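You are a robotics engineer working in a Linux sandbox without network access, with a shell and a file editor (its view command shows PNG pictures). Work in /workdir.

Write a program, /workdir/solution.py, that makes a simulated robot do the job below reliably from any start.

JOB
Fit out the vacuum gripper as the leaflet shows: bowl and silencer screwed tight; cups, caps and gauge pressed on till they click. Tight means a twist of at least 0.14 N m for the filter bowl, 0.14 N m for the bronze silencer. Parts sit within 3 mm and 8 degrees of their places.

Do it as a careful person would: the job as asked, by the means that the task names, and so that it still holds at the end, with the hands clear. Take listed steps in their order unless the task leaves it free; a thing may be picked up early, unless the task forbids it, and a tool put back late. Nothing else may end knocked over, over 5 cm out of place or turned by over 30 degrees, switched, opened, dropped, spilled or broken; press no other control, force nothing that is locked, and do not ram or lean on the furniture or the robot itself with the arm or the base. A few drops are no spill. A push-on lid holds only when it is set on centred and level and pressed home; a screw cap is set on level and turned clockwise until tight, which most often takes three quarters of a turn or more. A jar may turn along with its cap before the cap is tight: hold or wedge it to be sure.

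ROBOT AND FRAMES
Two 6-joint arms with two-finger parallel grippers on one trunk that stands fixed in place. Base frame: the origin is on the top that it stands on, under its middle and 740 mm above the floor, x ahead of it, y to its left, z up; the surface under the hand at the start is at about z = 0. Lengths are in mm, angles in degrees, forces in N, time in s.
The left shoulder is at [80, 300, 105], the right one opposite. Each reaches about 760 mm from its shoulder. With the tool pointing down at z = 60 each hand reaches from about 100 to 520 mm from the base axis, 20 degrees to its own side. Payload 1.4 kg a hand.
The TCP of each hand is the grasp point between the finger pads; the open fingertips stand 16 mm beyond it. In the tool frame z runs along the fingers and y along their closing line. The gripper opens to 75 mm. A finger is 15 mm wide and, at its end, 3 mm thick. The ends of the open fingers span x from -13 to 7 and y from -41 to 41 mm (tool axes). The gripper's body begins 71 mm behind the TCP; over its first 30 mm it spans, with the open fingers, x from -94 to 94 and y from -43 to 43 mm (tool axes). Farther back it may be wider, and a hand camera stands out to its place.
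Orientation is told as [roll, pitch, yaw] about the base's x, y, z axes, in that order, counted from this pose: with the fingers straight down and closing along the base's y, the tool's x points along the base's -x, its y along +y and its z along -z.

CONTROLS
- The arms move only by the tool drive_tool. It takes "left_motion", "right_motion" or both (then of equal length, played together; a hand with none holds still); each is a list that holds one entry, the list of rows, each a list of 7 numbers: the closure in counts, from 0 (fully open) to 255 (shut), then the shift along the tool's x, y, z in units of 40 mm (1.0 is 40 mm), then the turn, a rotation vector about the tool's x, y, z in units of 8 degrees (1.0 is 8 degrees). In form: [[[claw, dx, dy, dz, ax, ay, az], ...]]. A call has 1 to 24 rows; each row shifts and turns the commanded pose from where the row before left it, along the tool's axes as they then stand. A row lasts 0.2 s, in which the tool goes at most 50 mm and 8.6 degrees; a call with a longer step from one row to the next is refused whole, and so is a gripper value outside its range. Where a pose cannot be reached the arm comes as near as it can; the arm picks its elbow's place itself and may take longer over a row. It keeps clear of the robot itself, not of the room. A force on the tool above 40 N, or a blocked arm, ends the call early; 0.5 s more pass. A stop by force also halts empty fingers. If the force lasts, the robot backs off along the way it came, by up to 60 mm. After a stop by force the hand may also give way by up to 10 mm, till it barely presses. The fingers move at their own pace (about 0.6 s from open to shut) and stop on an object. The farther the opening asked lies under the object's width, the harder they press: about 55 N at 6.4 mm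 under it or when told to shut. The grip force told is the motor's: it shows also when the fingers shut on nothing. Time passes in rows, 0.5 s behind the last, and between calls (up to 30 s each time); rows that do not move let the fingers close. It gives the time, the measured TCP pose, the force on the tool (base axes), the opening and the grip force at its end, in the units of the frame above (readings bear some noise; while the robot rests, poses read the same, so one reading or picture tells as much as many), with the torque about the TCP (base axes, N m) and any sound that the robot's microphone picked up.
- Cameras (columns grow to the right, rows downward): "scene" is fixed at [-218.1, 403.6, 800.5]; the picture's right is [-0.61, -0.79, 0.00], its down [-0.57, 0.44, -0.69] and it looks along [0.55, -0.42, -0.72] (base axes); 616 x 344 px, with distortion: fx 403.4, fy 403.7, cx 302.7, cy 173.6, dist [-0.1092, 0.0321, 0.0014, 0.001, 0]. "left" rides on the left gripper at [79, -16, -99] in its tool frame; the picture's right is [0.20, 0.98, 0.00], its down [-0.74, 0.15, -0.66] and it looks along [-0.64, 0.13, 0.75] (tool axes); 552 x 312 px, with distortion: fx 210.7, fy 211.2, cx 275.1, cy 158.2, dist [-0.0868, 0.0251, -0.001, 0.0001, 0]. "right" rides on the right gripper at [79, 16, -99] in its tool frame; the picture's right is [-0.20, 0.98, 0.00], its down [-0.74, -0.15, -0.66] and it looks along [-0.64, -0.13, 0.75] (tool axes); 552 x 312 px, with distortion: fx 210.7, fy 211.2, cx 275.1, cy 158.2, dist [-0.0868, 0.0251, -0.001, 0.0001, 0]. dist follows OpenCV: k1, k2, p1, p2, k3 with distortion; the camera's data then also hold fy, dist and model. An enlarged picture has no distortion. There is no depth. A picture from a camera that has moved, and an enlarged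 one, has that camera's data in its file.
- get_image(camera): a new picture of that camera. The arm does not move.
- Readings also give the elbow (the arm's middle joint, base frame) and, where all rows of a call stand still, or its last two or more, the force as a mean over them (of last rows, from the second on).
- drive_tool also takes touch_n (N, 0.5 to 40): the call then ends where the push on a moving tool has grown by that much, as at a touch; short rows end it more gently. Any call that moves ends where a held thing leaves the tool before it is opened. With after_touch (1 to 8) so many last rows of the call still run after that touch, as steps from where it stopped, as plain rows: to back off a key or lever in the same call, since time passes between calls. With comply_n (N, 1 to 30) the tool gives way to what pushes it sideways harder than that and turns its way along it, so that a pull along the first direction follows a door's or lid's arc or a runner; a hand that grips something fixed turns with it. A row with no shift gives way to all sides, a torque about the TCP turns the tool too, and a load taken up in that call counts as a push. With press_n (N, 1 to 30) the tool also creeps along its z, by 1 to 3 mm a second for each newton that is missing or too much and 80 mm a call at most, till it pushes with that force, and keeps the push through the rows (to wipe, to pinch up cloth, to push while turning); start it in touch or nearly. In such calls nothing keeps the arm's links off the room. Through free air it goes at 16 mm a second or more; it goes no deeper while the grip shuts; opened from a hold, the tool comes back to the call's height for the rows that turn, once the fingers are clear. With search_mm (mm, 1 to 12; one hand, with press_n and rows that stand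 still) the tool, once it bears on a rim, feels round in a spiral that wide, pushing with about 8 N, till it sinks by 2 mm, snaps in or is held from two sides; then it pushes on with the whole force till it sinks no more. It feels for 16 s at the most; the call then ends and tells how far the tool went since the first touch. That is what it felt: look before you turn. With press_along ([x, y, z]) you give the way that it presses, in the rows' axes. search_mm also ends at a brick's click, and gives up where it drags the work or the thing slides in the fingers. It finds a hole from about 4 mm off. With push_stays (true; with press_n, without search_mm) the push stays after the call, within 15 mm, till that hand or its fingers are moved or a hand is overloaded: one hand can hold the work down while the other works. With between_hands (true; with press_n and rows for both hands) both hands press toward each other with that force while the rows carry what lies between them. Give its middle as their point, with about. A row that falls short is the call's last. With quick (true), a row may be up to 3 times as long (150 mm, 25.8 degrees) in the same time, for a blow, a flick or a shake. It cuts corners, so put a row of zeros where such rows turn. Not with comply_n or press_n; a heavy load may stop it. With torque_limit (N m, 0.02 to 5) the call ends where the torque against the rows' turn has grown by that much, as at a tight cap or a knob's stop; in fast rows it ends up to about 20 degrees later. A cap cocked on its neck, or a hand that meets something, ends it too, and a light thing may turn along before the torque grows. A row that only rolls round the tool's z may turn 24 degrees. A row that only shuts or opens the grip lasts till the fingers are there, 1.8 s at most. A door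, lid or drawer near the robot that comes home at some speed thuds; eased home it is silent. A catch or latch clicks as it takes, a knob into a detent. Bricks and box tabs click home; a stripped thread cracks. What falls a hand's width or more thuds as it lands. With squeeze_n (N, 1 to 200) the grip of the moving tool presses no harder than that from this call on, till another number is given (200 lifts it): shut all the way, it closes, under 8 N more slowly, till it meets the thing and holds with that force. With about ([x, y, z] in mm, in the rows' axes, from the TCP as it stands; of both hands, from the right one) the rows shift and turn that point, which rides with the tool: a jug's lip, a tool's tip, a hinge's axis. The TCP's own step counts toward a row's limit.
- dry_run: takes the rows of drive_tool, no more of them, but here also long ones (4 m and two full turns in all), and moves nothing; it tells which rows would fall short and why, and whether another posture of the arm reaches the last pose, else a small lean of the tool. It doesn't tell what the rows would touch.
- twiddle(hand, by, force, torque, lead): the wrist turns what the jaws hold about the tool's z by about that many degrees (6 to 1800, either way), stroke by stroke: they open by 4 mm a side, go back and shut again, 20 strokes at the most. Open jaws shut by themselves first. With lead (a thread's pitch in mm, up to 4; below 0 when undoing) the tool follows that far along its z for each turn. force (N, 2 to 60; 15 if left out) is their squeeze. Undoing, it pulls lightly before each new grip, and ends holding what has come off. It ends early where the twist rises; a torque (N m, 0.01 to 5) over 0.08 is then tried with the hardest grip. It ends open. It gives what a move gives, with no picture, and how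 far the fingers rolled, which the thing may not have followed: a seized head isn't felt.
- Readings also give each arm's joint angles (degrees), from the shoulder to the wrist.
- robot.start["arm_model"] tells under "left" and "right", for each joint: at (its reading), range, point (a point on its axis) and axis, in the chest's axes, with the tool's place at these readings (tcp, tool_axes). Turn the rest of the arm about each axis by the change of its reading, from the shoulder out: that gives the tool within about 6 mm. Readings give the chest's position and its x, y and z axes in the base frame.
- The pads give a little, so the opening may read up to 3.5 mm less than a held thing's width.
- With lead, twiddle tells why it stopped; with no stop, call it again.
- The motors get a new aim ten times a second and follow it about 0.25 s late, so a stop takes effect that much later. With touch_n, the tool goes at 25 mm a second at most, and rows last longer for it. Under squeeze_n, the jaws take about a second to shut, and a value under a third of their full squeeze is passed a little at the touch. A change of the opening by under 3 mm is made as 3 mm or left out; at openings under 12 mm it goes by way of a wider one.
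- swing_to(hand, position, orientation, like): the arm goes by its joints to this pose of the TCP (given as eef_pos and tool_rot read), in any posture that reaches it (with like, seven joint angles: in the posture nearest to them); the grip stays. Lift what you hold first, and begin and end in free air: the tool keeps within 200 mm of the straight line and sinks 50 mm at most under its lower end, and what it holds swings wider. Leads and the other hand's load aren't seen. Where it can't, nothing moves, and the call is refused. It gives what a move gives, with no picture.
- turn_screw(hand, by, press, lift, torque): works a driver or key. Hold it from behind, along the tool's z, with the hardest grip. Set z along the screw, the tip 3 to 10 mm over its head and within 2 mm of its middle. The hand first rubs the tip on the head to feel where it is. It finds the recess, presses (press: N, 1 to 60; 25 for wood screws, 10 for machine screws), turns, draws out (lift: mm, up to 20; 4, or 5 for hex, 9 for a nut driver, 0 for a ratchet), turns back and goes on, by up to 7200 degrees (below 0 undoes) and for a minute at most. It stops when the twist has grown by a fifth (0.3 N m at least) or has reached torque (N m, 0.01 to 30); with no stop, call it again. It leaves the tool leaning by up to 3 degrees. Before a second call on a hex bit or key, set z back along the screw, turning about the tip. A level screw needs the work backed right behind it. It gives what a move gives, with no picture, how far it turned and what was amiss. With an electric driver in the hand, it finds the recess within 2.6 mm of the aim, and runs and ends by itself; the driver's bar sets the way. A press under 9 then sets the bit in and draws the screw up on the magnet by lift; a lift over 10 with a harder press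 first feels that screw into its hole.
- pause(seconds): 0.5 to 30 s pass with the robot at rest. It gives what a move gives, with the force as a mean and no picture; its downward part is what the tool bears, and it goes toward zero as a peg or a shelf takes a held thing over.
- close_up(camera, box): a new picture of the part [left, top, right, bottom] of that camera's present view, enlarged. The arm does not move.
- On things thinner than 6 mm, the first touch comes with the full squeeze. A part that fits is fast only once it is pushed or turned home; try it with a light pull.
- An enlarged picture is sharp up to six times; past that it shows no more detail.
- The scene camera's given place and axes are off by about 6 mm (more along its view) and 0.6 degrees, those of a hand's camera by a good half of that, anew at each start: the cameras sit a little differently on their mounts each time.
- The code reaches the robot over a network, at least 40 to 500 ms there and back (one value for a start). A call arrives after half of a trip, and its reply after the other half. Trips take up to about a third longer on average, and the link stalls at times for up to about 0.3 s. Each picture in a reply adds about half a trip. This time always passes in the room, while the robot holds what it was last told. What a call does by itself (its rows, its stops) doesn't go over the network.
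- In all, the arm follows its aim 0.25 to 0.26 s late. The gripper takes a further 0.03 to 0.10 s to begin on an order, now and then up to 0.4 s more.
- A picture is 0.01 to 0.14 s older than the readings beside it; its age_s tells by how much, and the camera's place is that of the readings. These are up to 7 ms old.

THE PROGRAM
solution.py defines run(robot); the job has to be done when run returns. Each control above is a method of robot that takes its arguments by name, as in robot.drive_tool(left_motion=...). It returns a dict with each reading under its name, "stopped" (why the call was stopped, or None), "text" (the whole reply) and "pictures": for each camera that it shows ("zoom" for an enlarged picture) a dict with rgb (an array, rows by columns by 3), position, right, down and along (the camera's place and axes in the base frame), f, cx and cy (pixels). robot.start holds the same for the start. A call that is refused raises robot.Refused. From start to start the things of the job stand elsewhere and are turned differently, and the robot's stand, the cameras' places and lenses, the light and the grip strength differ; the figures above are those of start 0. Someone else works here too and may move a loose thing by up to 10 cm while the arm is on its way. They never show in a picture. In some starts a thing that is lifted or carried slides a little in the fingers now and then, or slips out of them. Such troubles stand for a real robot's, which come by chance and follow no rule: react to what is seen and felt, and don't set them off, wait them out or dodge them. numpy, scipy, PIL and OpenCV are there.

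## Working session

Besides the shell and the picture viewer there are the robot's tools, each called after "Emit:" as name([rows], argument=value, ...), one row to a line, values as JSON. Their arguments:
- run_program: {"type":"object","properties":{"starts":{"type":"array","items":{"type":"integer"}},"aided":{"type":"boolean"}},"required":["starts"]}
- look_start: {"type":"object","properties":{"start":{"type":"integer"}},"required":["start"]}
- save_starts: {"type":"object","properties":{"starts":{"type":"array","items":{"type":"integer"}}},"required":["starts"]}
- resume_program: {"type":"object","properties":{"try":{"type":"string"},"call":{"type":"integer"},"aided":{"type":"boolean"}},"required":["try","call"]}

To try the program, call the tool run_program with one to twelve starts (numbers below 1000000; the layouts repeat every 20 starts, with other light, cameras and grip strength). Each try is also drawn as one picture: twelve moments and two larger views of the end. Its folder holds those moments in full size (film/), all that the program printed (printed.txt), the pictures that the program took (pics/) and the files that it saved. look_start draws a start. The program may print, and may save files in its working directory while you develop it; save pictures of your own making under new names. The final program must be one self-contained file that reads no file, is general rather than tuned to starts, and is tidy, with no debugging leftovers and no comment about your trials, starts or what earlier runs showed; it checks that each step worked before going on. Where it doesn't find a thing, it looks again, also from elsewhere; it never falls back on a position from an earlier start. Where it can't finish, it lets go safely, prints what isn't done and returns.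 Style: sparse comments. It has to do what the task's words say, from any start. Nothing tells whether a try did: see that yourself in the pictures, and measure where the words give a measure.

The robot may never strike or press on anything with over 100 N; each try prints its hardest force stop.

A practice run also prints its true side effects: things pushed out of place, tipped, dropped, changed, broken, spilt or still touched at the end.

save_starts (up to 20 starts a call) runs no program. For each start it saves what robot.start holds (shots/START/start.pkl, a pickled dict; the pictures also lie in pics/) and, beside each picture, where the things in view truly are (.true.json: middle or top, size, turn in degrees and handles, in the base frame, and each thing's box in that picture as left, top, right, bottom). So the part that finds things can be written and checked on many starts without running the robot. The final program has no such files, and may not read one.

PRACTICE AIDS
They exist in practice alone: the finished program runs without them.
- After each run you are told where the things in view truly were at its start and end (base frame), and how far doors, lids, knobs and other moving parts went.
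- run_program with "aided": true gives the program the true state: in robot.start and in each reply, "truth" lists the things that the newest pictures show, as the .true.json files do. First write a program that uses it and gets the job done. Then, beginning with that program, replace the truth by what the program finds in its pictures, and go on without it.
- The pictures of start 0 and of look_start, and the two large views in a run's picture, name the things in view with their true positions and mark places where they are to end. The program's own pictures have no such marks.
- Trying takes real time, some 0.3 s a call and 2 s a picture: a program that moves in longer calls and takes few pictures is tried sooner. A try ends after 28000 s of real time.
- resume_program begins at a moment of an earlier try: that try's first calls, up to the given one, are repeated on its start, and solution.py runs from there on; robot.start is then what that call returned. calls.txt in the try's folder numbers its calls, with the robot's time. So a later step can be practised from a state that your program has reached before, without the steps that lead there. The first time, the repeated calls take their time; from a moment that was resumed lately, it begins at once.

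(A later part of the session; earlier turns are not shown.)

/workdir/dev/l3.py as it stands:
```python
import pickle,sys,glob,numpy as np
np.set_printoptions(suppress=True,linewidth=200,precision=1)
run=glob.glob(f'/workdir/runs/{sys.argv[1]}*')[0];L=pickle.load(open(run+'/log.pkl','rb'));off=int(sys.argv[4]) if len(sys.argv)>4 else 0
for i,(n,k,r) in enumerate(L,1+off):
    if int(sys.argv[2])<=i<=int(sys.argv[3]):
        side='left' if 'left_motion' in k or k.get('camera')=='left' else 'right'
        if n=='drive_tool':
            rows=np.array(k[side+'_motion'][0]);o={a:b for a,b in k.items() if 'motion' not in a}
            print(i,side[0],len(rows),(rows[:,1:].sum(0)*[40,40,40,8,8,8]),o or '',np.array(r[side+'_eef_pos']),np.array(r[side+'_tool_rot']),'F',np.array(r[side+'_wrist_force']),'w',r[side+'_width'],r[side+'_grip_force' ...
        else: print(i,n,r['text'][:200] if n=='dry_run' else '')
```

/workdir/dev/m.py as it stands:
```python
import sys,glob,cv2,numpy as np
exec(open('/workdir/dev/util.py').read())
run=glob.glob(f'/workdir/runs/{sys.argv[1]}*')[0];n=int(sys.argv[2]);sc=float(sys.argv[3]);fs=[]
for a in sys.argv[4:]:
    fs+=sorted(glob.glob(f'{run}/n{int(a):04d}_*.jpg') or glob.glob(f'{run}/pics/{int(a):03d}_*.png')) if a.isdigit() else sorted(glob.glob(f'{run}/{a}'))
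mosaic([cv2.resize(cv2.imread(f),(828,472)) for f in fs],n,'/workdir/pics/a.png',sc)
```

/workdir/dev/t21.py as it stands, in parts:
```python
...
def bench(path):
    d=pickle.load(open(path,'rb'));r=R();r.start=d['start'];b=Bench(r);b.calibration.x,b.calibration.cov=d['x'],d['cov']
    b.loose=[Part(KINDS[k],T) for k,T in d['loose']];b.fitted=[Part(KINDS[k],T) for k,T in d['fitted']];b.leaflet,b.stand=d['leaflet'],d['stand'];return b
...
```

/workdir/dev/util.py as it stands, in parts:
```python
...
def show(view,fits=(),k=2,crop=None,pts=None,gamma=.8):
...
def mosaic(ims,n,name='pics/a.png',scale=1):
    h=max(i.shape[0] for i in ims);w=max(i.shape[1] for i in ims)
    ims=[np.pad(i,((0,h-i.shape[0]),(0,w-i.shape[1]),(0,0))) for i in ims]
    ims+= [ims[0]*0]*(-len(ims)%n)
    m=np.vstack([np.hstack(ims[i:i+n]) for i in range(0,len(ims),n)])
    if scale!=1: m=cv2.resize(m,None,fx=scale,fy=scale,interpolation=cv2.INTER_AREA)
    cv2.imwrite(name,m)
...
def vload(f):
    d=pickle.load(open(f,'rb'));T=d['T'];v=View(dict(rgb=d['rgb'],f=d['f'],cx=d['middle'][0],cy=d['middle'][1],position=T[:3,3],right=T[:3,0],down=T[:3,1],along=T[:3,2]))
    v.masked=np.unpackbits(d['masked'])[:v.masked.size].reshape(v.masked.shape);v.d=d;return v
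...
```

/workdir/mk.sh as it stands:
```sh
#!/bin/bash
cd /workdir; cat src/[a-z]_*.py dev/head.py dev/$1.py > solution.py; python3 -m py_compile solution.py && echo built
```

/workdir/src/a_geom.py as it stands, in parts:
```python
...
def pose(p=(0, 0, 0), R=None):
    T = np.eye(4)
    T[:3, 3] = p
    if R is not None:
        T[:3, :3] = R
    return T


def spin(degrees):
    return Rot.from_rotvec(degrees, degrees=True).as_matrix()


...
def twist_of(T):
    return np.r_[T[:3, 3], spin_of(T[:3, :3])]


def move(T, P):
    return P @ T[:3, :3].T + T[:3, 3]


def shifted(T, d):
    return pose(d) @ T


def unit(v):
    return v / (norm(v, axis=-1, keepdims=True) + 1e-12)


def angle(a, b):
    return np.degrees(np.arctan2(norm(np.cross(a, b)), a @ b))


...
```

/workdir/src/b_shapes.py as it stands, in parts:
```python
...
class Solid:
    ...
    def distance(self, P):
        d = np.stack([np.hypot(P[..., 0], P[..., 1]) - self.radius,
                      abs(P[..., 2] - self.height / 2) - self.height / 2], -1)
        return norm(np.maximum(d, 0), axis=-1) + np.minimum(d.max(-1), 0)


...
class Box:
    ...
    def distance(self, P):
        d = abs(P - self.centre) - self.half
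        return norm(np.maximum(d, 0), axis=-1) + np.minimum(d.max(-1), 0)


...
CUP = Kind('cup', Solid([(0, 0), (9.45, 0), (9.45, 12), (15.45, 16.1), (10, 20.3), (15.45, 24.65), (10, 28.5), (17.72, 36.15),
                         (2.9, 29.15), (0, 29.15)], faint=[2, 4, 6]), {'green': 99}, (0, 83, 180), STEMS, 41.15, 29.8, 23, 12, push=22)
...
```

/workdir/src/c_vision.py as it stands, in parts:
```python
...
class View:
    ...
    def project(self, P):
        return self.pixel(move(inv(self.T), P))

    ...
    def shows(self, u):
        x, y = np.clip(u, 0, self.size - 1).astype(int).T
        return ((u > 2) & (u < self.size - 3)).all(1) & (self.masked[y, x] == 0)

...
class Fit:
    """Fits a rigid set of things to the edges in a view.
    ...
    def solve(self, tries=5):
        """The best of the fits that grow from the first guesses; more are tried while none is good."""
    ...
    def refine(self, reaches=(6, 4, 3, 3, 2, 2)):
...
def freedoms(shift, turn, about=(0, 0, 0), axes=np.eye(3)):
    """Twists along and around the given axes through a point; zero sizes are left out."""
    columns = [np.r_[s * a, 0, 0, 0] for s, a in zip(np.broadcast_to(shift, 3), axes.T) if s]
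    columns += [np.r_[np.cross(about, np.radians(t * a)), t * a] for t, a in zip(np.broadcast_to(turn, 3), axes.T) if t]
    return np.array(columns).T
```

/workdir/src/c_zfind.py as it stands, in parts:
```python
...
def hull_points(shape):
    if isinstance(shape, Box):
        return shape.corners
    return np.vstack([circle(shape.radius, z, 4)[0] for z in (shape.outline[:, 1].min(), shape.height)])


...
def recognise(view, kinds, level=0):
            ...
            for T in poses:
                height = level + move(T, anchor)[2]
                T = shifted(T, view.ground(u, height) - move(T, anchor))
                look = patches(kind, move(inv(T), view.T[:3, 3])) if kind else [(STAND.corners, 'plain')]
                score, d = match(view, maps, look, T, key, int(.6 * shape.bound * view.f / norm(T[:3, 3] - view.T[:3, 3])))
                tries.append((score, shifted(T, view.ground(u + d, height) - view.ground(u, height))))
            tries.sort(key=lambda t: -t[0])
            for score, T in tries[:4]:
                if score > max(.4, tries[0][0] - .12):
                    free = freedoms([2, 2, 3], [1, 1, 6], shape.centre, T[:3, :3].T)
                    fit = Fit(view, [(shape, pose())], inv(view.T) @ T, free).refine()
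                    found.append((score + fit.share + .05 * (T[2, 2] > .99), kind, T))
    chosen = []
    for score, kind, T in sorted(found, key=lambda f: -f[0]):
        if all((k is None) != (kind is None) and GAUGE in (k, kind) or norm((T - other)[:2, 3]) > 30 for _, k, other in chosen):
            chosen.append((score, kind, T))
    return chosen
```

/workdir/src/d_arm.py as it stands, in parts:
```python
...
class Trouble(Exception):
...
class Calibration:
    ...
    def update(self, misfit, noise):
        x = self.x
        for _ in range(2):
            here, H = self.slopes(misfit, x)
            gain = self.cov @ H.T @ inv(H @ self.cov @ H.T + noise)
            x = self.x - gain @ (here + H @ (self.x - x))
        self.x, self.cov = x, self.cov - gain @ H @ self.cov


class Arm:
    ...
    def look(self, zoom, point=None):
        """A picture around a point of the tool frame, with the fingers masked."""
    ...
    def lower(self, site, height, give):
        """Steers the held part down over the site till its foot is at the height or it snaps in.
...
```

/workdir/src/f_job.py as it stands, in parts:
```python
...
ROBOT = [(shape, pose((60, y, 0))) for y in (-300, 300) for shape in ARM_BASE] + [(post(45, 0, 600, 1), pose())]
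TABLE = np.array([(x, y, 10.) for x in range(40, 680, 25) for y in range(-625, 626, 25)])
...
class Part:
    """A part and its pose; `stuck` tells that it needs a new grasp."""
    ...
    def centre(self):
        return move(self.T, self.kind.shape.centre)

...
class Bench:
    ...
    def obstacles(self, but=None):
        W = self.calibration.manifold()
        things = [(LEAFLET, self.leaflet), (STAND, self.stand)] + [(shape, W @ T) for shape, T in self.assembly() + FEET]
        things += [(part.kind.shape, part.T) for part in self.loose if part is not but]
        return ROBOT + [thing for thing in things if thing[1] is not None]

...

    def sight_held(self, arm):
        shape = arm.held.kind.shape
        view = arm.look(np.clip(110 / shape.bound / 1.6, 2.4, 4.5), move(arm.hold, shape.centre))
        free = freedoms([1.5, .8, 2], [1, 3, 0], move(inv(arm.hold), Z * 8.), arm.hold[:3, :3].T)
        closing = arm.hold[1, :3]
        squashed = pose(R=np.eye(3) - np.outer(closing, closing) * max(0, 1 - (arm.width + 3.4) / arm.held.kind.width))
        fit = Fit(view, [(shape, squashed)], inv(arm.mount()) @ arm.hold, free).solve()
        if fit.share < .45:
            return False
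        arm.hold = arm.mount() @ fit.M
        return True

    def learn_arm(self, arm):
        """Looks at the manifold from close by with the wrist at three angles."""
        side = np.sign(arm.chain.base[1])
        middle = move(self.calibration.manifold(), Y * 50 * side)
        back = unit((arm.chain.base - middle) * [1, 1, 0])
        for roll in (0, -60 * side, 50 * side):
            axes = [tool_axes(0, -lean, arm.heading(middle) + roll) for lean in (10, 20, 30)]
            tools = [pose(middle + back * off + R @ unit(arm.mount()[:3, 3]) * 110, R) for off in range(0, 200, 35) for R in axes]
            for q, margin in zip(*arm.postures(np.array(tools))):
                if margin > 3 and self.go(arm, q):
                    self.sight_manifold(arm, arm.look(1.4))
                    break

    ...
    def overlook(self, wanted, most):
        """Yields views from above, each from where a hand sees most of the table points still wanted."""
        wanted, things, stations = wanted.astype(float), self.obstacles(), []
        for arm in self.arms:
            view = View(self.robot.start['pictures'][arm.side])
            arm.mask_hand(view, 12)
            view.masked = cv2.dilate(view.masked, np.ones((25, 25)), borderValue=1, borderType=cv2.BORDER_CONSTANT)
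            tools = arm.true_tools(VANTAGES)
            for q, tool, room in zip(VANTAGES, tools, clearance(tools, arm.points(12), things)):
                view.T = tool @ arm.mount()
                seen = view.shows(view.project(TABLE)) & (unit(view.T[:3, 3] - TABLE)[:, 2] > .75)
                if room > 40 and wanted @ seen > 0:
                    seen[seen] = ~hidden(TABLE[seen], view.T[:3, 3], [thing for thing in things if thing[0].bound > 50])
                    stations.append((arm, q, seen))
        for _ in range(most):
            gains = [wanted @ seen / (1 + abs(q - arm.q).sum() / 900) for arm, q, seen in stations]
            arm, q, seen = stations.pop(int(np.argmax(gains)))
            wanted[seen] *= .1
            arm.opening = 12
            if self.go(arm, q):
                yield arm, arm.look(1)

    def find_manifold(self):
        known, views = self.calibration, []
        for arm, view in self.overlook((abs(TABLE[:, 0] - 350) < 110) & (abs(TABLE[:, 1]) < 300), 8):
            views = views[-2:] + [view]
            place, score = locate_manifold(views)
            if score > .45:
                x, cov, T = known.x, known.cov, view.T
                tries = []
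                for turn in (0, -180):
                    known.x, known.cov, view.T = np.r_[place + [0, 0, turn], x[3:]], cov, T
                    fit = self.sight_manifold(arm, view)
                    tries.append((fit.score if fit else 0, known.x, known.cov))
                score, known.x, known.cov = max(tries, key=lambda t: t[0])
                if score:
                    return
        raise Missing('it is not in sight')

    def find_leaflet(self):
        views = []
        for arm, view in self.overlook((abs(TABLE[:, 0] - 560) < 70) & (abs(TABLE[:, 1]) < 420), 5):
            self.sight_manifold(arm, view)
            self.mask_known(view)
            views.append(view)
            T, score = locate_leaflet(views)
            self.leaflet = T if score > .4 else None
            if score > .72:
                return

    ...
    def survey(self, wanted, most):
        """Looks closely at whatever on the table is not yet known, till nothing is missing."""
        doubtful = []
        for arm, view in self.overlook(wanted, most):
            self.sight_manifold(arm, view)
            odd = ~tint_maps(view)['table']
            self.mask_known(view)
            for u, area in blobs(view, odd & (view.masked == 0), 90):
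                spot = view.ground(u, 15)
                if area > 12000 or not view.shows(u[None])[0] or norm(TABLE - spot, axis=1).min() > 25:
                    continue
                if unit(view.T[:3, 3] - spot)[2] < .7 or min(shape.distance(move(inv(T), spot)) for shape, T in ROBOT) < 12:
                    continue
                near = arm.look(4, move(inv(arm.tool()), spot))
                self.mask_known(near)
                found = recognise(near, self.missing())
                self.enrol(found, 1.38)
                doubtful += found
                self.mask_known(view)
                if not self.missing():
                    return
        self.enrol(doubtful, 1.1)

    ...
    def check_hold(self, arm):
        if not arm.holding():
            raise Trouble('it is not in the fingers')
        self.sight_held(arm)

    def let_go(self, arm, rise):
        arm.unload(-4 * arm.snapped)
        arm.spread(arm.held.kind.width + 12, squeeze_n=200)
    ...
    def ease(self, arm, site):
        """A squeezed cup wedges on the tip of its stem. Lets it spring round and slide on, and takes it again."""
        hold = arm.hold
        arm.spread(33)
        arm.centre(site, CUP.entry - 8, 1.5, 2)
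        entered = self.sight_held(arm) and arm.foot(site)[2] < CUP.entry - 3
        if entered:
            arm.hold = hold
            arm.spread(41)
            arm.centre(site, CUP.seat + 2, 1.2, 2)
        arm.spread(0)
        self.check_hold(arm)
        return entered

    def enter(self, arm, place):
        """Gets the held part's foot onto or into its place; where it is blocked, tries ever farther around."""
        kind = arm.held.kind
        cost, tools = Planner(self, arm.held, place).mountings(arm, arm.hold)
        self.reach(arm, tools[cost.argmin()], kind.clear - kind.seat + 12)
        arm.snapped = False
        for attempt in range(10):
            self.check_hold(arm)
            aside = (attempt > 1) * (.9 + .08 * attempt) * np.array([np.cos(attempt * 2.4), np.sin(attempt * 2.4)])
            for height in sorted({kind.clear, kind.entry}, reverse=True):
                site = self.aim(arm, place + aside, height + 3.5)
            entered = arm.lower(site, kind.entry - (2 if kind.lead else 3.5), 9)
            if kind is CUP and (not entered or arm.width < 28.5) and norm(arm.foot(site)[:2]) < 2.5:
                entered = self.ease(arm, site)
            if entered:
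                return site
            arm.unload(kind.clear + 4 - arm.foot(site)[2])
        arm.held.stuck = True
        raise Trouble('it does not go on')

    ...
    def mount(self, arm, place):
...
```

View /workdir/pics/b.png

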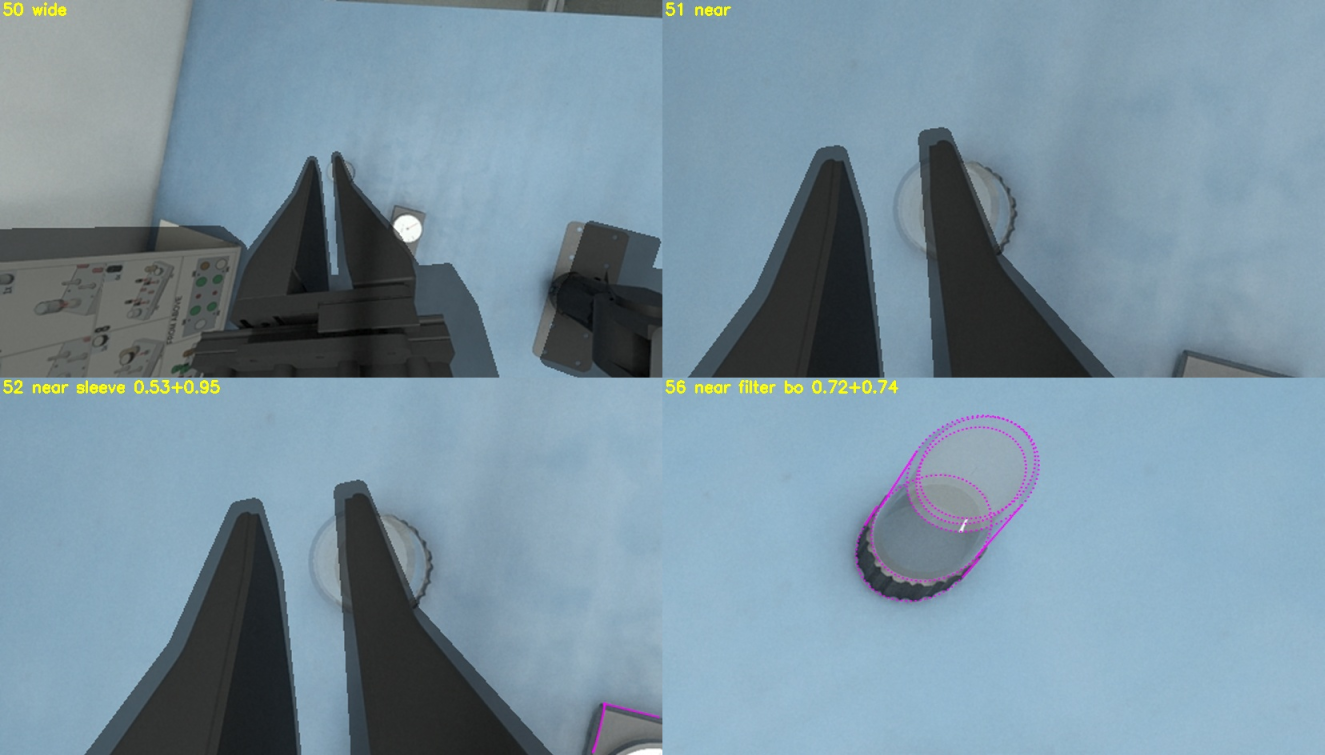

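View /workdir/pics/a.png

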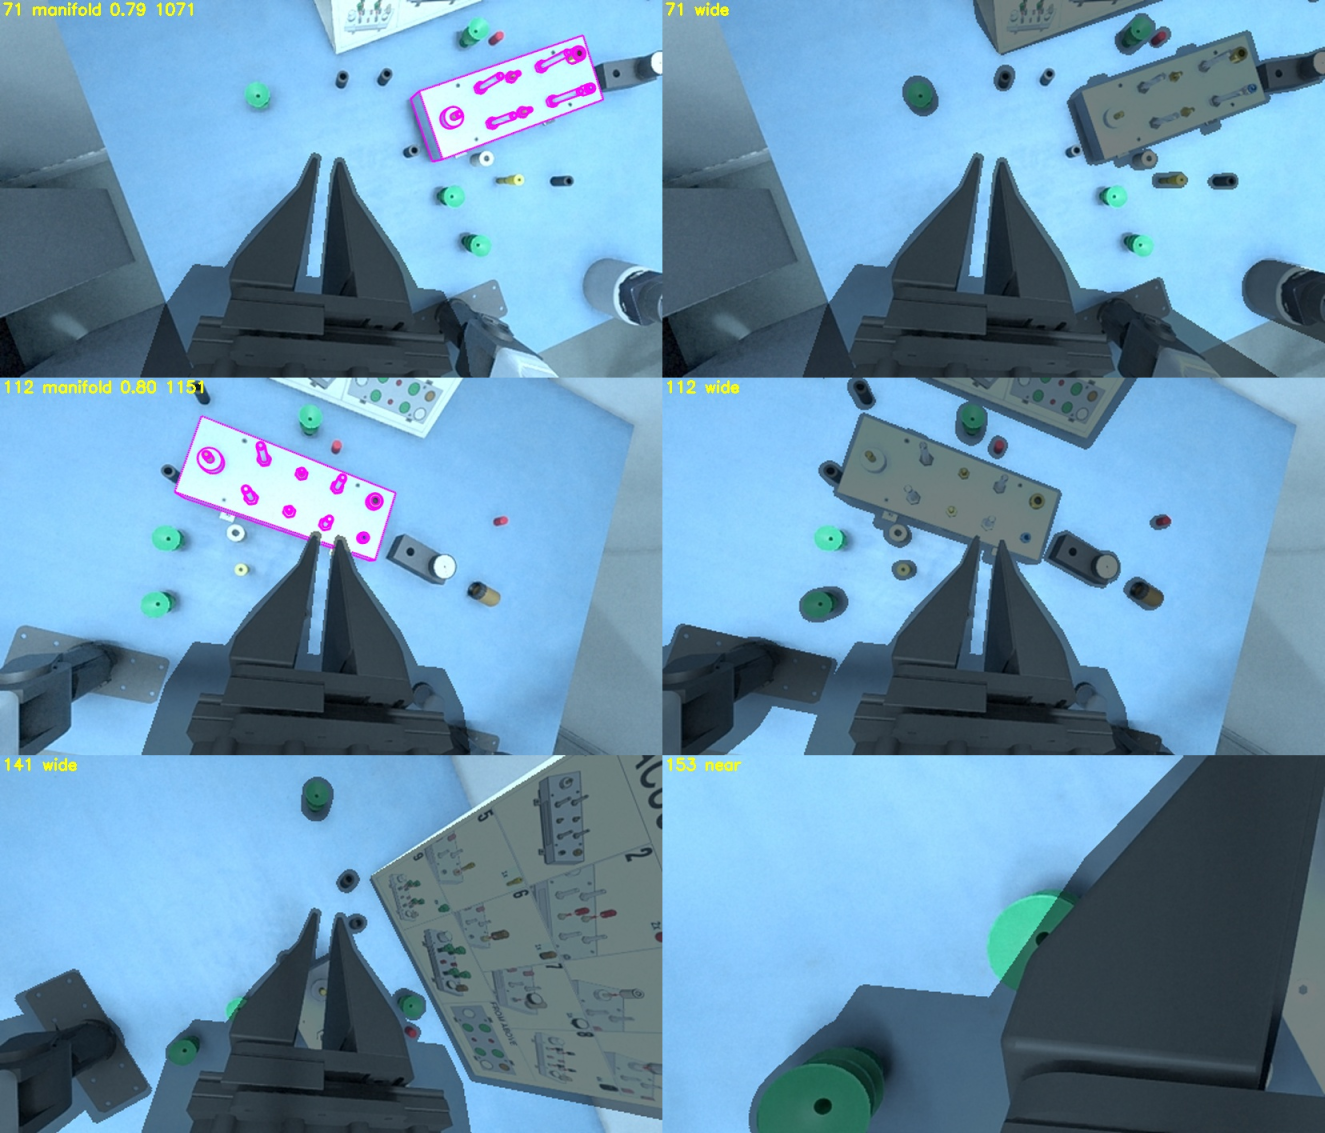

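```bash
cd /workdir; python3 dev/m.py 025 3 .6 838 854 858 885 910 914; python3 dev/l3.py 025 839 858 742 | cut -c1-200
```

```text
839 close_up 
840 l 4 [ 1.8 -2.5 10.4  0.5 -0.1 -0.2]  [357.4 -47.6 115.6] [ -1.8 -18.6 -32.5] F [ 1.1 -0.9 -0.8] w 32.6 15.4  
841 close_up 
842 l 2 [ 0.7 -0.1  2.4  0.5 -0.1 -0.2]  [357.9 -49.1 113.5] [ -2.5 -18.8 -32.3] F [ 2.2 -3.8  2.6] w 32.6 14.8  
843 l 2 [ 1.4  0.5  2.1  0.1  0.1 -0. ]  [358.  -48.9 113. ] [ -2.6 -19.1 -32.3] F [0.4 0.  0.3] w 32.6 15.0  
844 l 2 [ 1.4  0.4  2.1  0.   0.2 -0. ]  [357.9 -48.7 113. ] [ -2.8 -19.4 -32.2] F [ 1.5 -2.2  2.8] w 32.6 14.8  
845 l 2 [ 0.6  0.1  2.3 -0.1  0.4  0. ]  [358.4 -48.5 112.9] [ -2.8 -19.4 -32.1] F [ 2.  -2.5  3.2] w 32.6 15.0  
846 l 2 [ 0.6  0.1  2.3 -0.1  0.4  0. ]  [358.3 -48.8 112.8] [ -2.9 -19.2 -32.2] F [-1.7  2.3  2.1] w 32.6 15.5  
847 l 1 [ 0.  0.  0.  0. -0.  0.]  [356.5 -50.7 106.6] [ -3.1 -18.3 -32.3] F [ 4.  -5.4  4.5] w 34.6 14.1  
848 l 2 [ 0.8  2.1  0.8 -0.2 -0.2  0.1]  [357.2 -50.1 106.2] [ -3.1 -18.4 -32.2] F [-0.5 -0.5  1.2] w 34.6 13.5  
849 l 2 [ 0.9  1.4  0.5 -0.2 -0.2  0.1]  [357.6 -49.6 106.2] [ -3.2 -18.7 -32.3] F [ 1.6 -3.8  2.6] w 34.6 13.3  
850 l 2 [ 1.   1.   0.5 -0.3  0.   0.1]  [357.4 -49.4 105.8] [ -3.2 -18.8 -32.3] F [ 0.8 -0.8  1.8] w 34.6 13.6  
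851 l 2 [ 0.7  0.9  0.3 -0.3  0.1  0.1]  [357.5 -49.3 105.5] [ -3.1 -18.9 -32.4] F [-4.4  4.2 -1.1] w 34.6 13.5  
852 l 2 [ 0.7  0.8  0.1 -0.2  0.1  0.1]  [357.5 -49.2 105.7] [ -3.2 -19.  -32.5] F [ 1.3 -2.9  2.6] w 34.6 13.4  
853 l 2 [ 0.7  0.8  0.3 -0.3  0.2  0.1]  [357.5 -49.1 105.6] [ -2.9 -19.  -32.7] F [ 1.  -1.7  2. ] w 34.6 13.5  
854 close_up 
855 l 1 [ 0. -0.  0. -0. -0. -0.]  [357.5 -49.1 105.6] [ -2.9 -19.  -32.7] F [-0.5 -1.9  2.5] w 34.6 13.1  
856 close_up 
857 l 3 [ -3.5  -0.3 -10.7   1.8  -1.4  -0.2]  [357.5 -48.9 106.1] [ -3.7 -19.1 -32.7] F [ 0.5 -3.6 -0.5] w 34.6 12.8  
858 close_up 
```

View /workdir/pics/a.png

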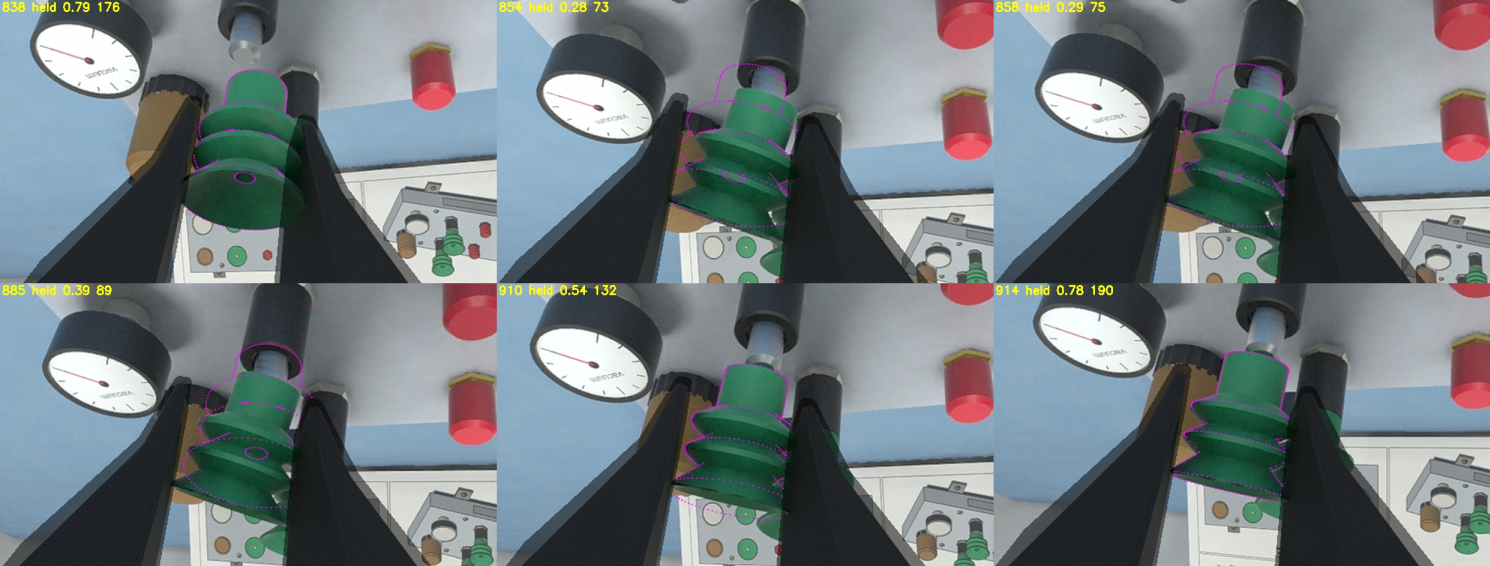

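```bash
cd /workdir; python3 - <<'E'
import re
def sub(f,a,b,n=1):
    s=open('src/'+f).read()
    assert s.count(a)>=1,(f,a)
    assert n is None or s.count(a)==n,(f,a,s.count(a))
    open('src/'+f,'w').write(s.replace(a,b))
f='f_job.py'
s=open('src/'+f).read()
a=s.index('    def sight_held');b=s.index('    def learn_arm')
s=s[:a]+'''    def sight_held(self, arm):
        """Measures how the part sits in the fingers, in which it may have swung round."""
        shape, closing = arm.held.kind.shape, arm.hold[1, :3]
        view = arm.look(np.clip(110 / shape.bound / 1.6, 2.4, 4.5), move(arm.hold, shape.centre))
        squashed = pose(R=np.eye(3) - np.outer(closing, closing) * max(0, 1 - (arm.width + 3.4) / arm.held.kind.width))
        best, least = None, .45
        for swing in (0, 16, -16, 32, -32, 48, -48):
            hold = pose(Z * 4, spin(Y * swing)) @ shifted(arm.hold, -Z * 4)
            shift, turn = ([3.5, .8, 3.5], [1, 4, 0]) if swing else ([1.5, .8, 2], [1, 3, 0])
            free = freedoms(shift, turn, move(inv(hold), Z * 8.), hold[:3, :3].T)
            fit = Fit(view, [(shape, squashed)], inv(arm.mount()) @ hold, free).solve()
            if fit.share > least + .1 * bool(swing) and fit.count > 30:
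                best, least = fit, fit.share - .1 * bool(swing)
            if least > .6:
                break
        if best:
            arm.hold = arm.mount() @ best.M
        return best is not None

'''+s[b:]
open('src/'+f,'w').write(s)
sub(f,'''            raise Trouble('it is not in the fingers')
        self.sight_held(arm)
''','''            raise Trouble('it is not in the fingers')
        before = arm.hold
        if self.sight_held(arm) and angle(before[:3, 2], arm.hold[:3, 2]) > 12:
            raise Trouble('it has turned in the fingers')
''')
sub(f,'''        arm.centre(site, CUP.entry - 8, 1.5, 2)
''','''        for _ in range(2):
            arm.lower(site, CUP.entry - 6, 11)
''')
sub(f,"if kind is CUP and (not entered or arm.width < 28.5) and norm","if kind is CUP and arm.width < 28.5 and norm")
sub(f,'''            wanted[seen] *= .1
''','''            wanted[seen] *= .03
''')
sub(f,"wanted, things, stations = wanted.astype(float), self.obstacles(), []","things, stations = self.obstacles(), []")
sub(f,"self.overlook((abs(TABLE[:, 0] - 350) < 110) & (abs(TABLE[:, 1]) < 300), 8)","self.overlook(1. * (abs(TABLE[:, 0] - 350) < 110) * (abs(TABLE[:, 1]) < 300), 8)")
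sub(f,"self.overlook((abs(TABLE[:, 0] - 560) < 70) & (abs(TABLE[:, 1]) < 420), 5)","self.overlook(1. * (abs(TABLE[:, 0] - 560) < 70) * (abs(TABLE[:, 1]) < 420), 5)")
sub(f,'''                if unit(view.T[:3, 3] - spot)[2] < .7 or min(shape.distance(move(inv(T), spot)) for shape, T in ROBOT) < 12:
                    continue
''','''                if min(shape.distance(move(inv(T), spot)) for shape, T in ROBOT) < 12:
                    continue
                if unit(view.T[:3, 3] - spot)[2] < .7:
                    around = norm(TABLE - spot, axis=1) < 30
                    wanted[around] = np.minimum(8 * wanted[around], 8)
                    continue
''')
sub('c_zfind.py','''                if score > max(.4, tries[0][0] - .12):
''','''                whole = view.project(move(T, hull_points(shape)))
                if score > max(.4, tries[0][0] - .12) and view.shows(whole).mean() > .5:
''')
E
cat > dev/t39.py <<'E'
exec(open('dev/t21.py').read().split("if __name__")[0])
b=bench('runs/025_start67/state_14.pkl');arm=b.arms[0];ims=[]
for n,w in ((838,32.6),(854,34.6),(858,34.6),(881,34.4),(885,34.4),(910,32.8)):
    v=vload(f'runs/025_start67/v{n:04d}_held.pkl');arm.held=Part(CUP,pose());arm.width=w;arm.hold=h0=arm.mount()@v.d['fit']['start'];arm.look=lambda *a:v
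    t=time.time();r=b.sight_held(arm);f=Fit(v,[(CUP.shape,pose())],inv(arm.mount())@arm.hold,freedoms(.1,.1)).refine();print(n,r,twist_of(arm.hold@inv(h0)),f.share,time.time()-t);ims.append(show(v,[f],1))
mosaic(ims,3)
E
python3 dev/t39.py
```

```text
838 True [-0.17  0.28  0.04  0.15  0.11 -0.  ] 0.7227722772277227 0.651193380355835
854 False [ 0.  0.  0. -0.  0.  0.] 0.2605042016806723 6.285886526107788
858 False [ 0.  0.  0. -0.  0.  0.] 0.3277310924369748 6.352951288223267
881 False [0. 0. 0. 0. 0. 0.] 0.2616033755274262 6.166478633880615
885 False [0. 0. 0. 0. 0. 0.] 0.2616033755274262 6.226277589797974
910 True [-8.49  0.24  2.94 -2.59 19.78 -0.36] 0.7901234567901234 1.3554818630218506
```

View /workdir/pics/a.png

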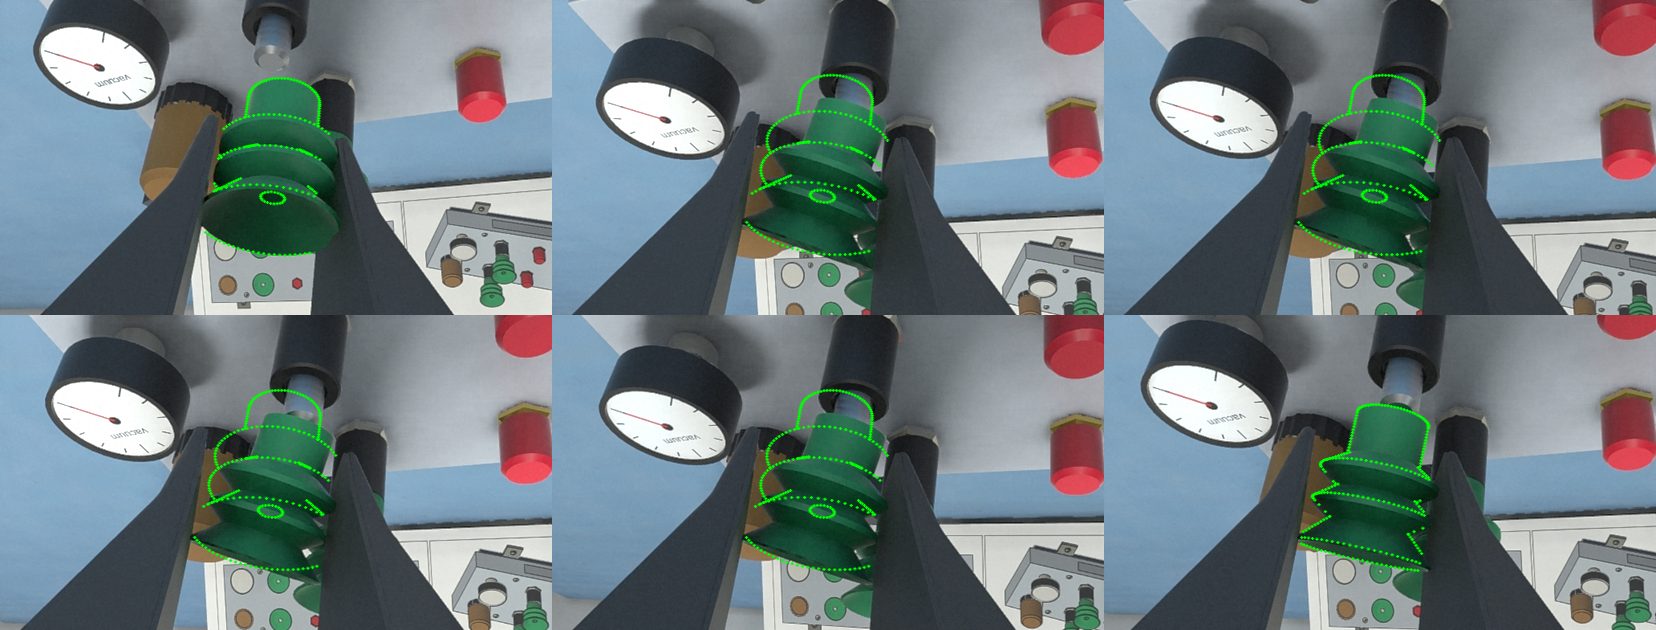

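```bash
cd /workdir; sed -i 's/(\[3.5, .8, 3.5\], \[1, 4, 0\]) if swing/([3.5, 1.5, 3.5], [5, 5, 0]) if swing/' src/f_job.py; python3 dev/t39.py
```

```text
838 True [-0.17  0.28  0.04  0.15  0.11 -0.  ] 0.7227722772277227 0.5891180038452148
854 True [ -9.89  -0.03   1.49 -11.64  20.98  -1.64] 0.7325581395348837 2.843585252761841
858 True [ -9.94   0.03   1.5  -11.37  20.89  -1.6 ] 0.748062015503876 2.4564521312713623
881 True [ -9.92   0.01   1.5  -10.6   20.44  -1.49] 0.813953488372093 2.2009518146514893
885 True [ -9.93   0.01   1.51 -10.59  20.55  -1.49] 0.7984496124031008 2.4267735481262207
910 True [-8.5   0.22  2.95 -2.71 19.77 -0.38] 0.7933884297520661 2.3523216247558594
```

View /workdir/pics/a.png

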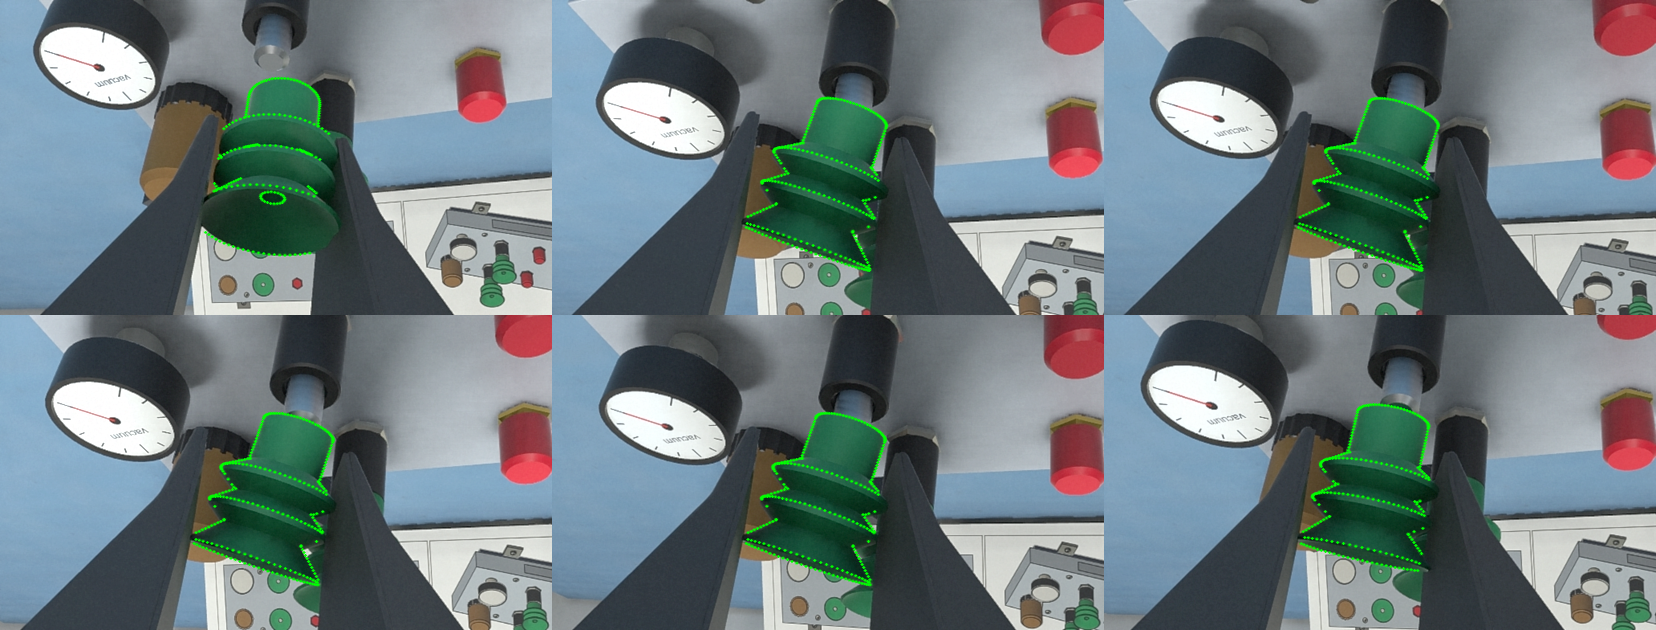

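```bash
cd /workdir; ./mk.sh x12; cp -r src /tmp/src_A
```

```text
built
```

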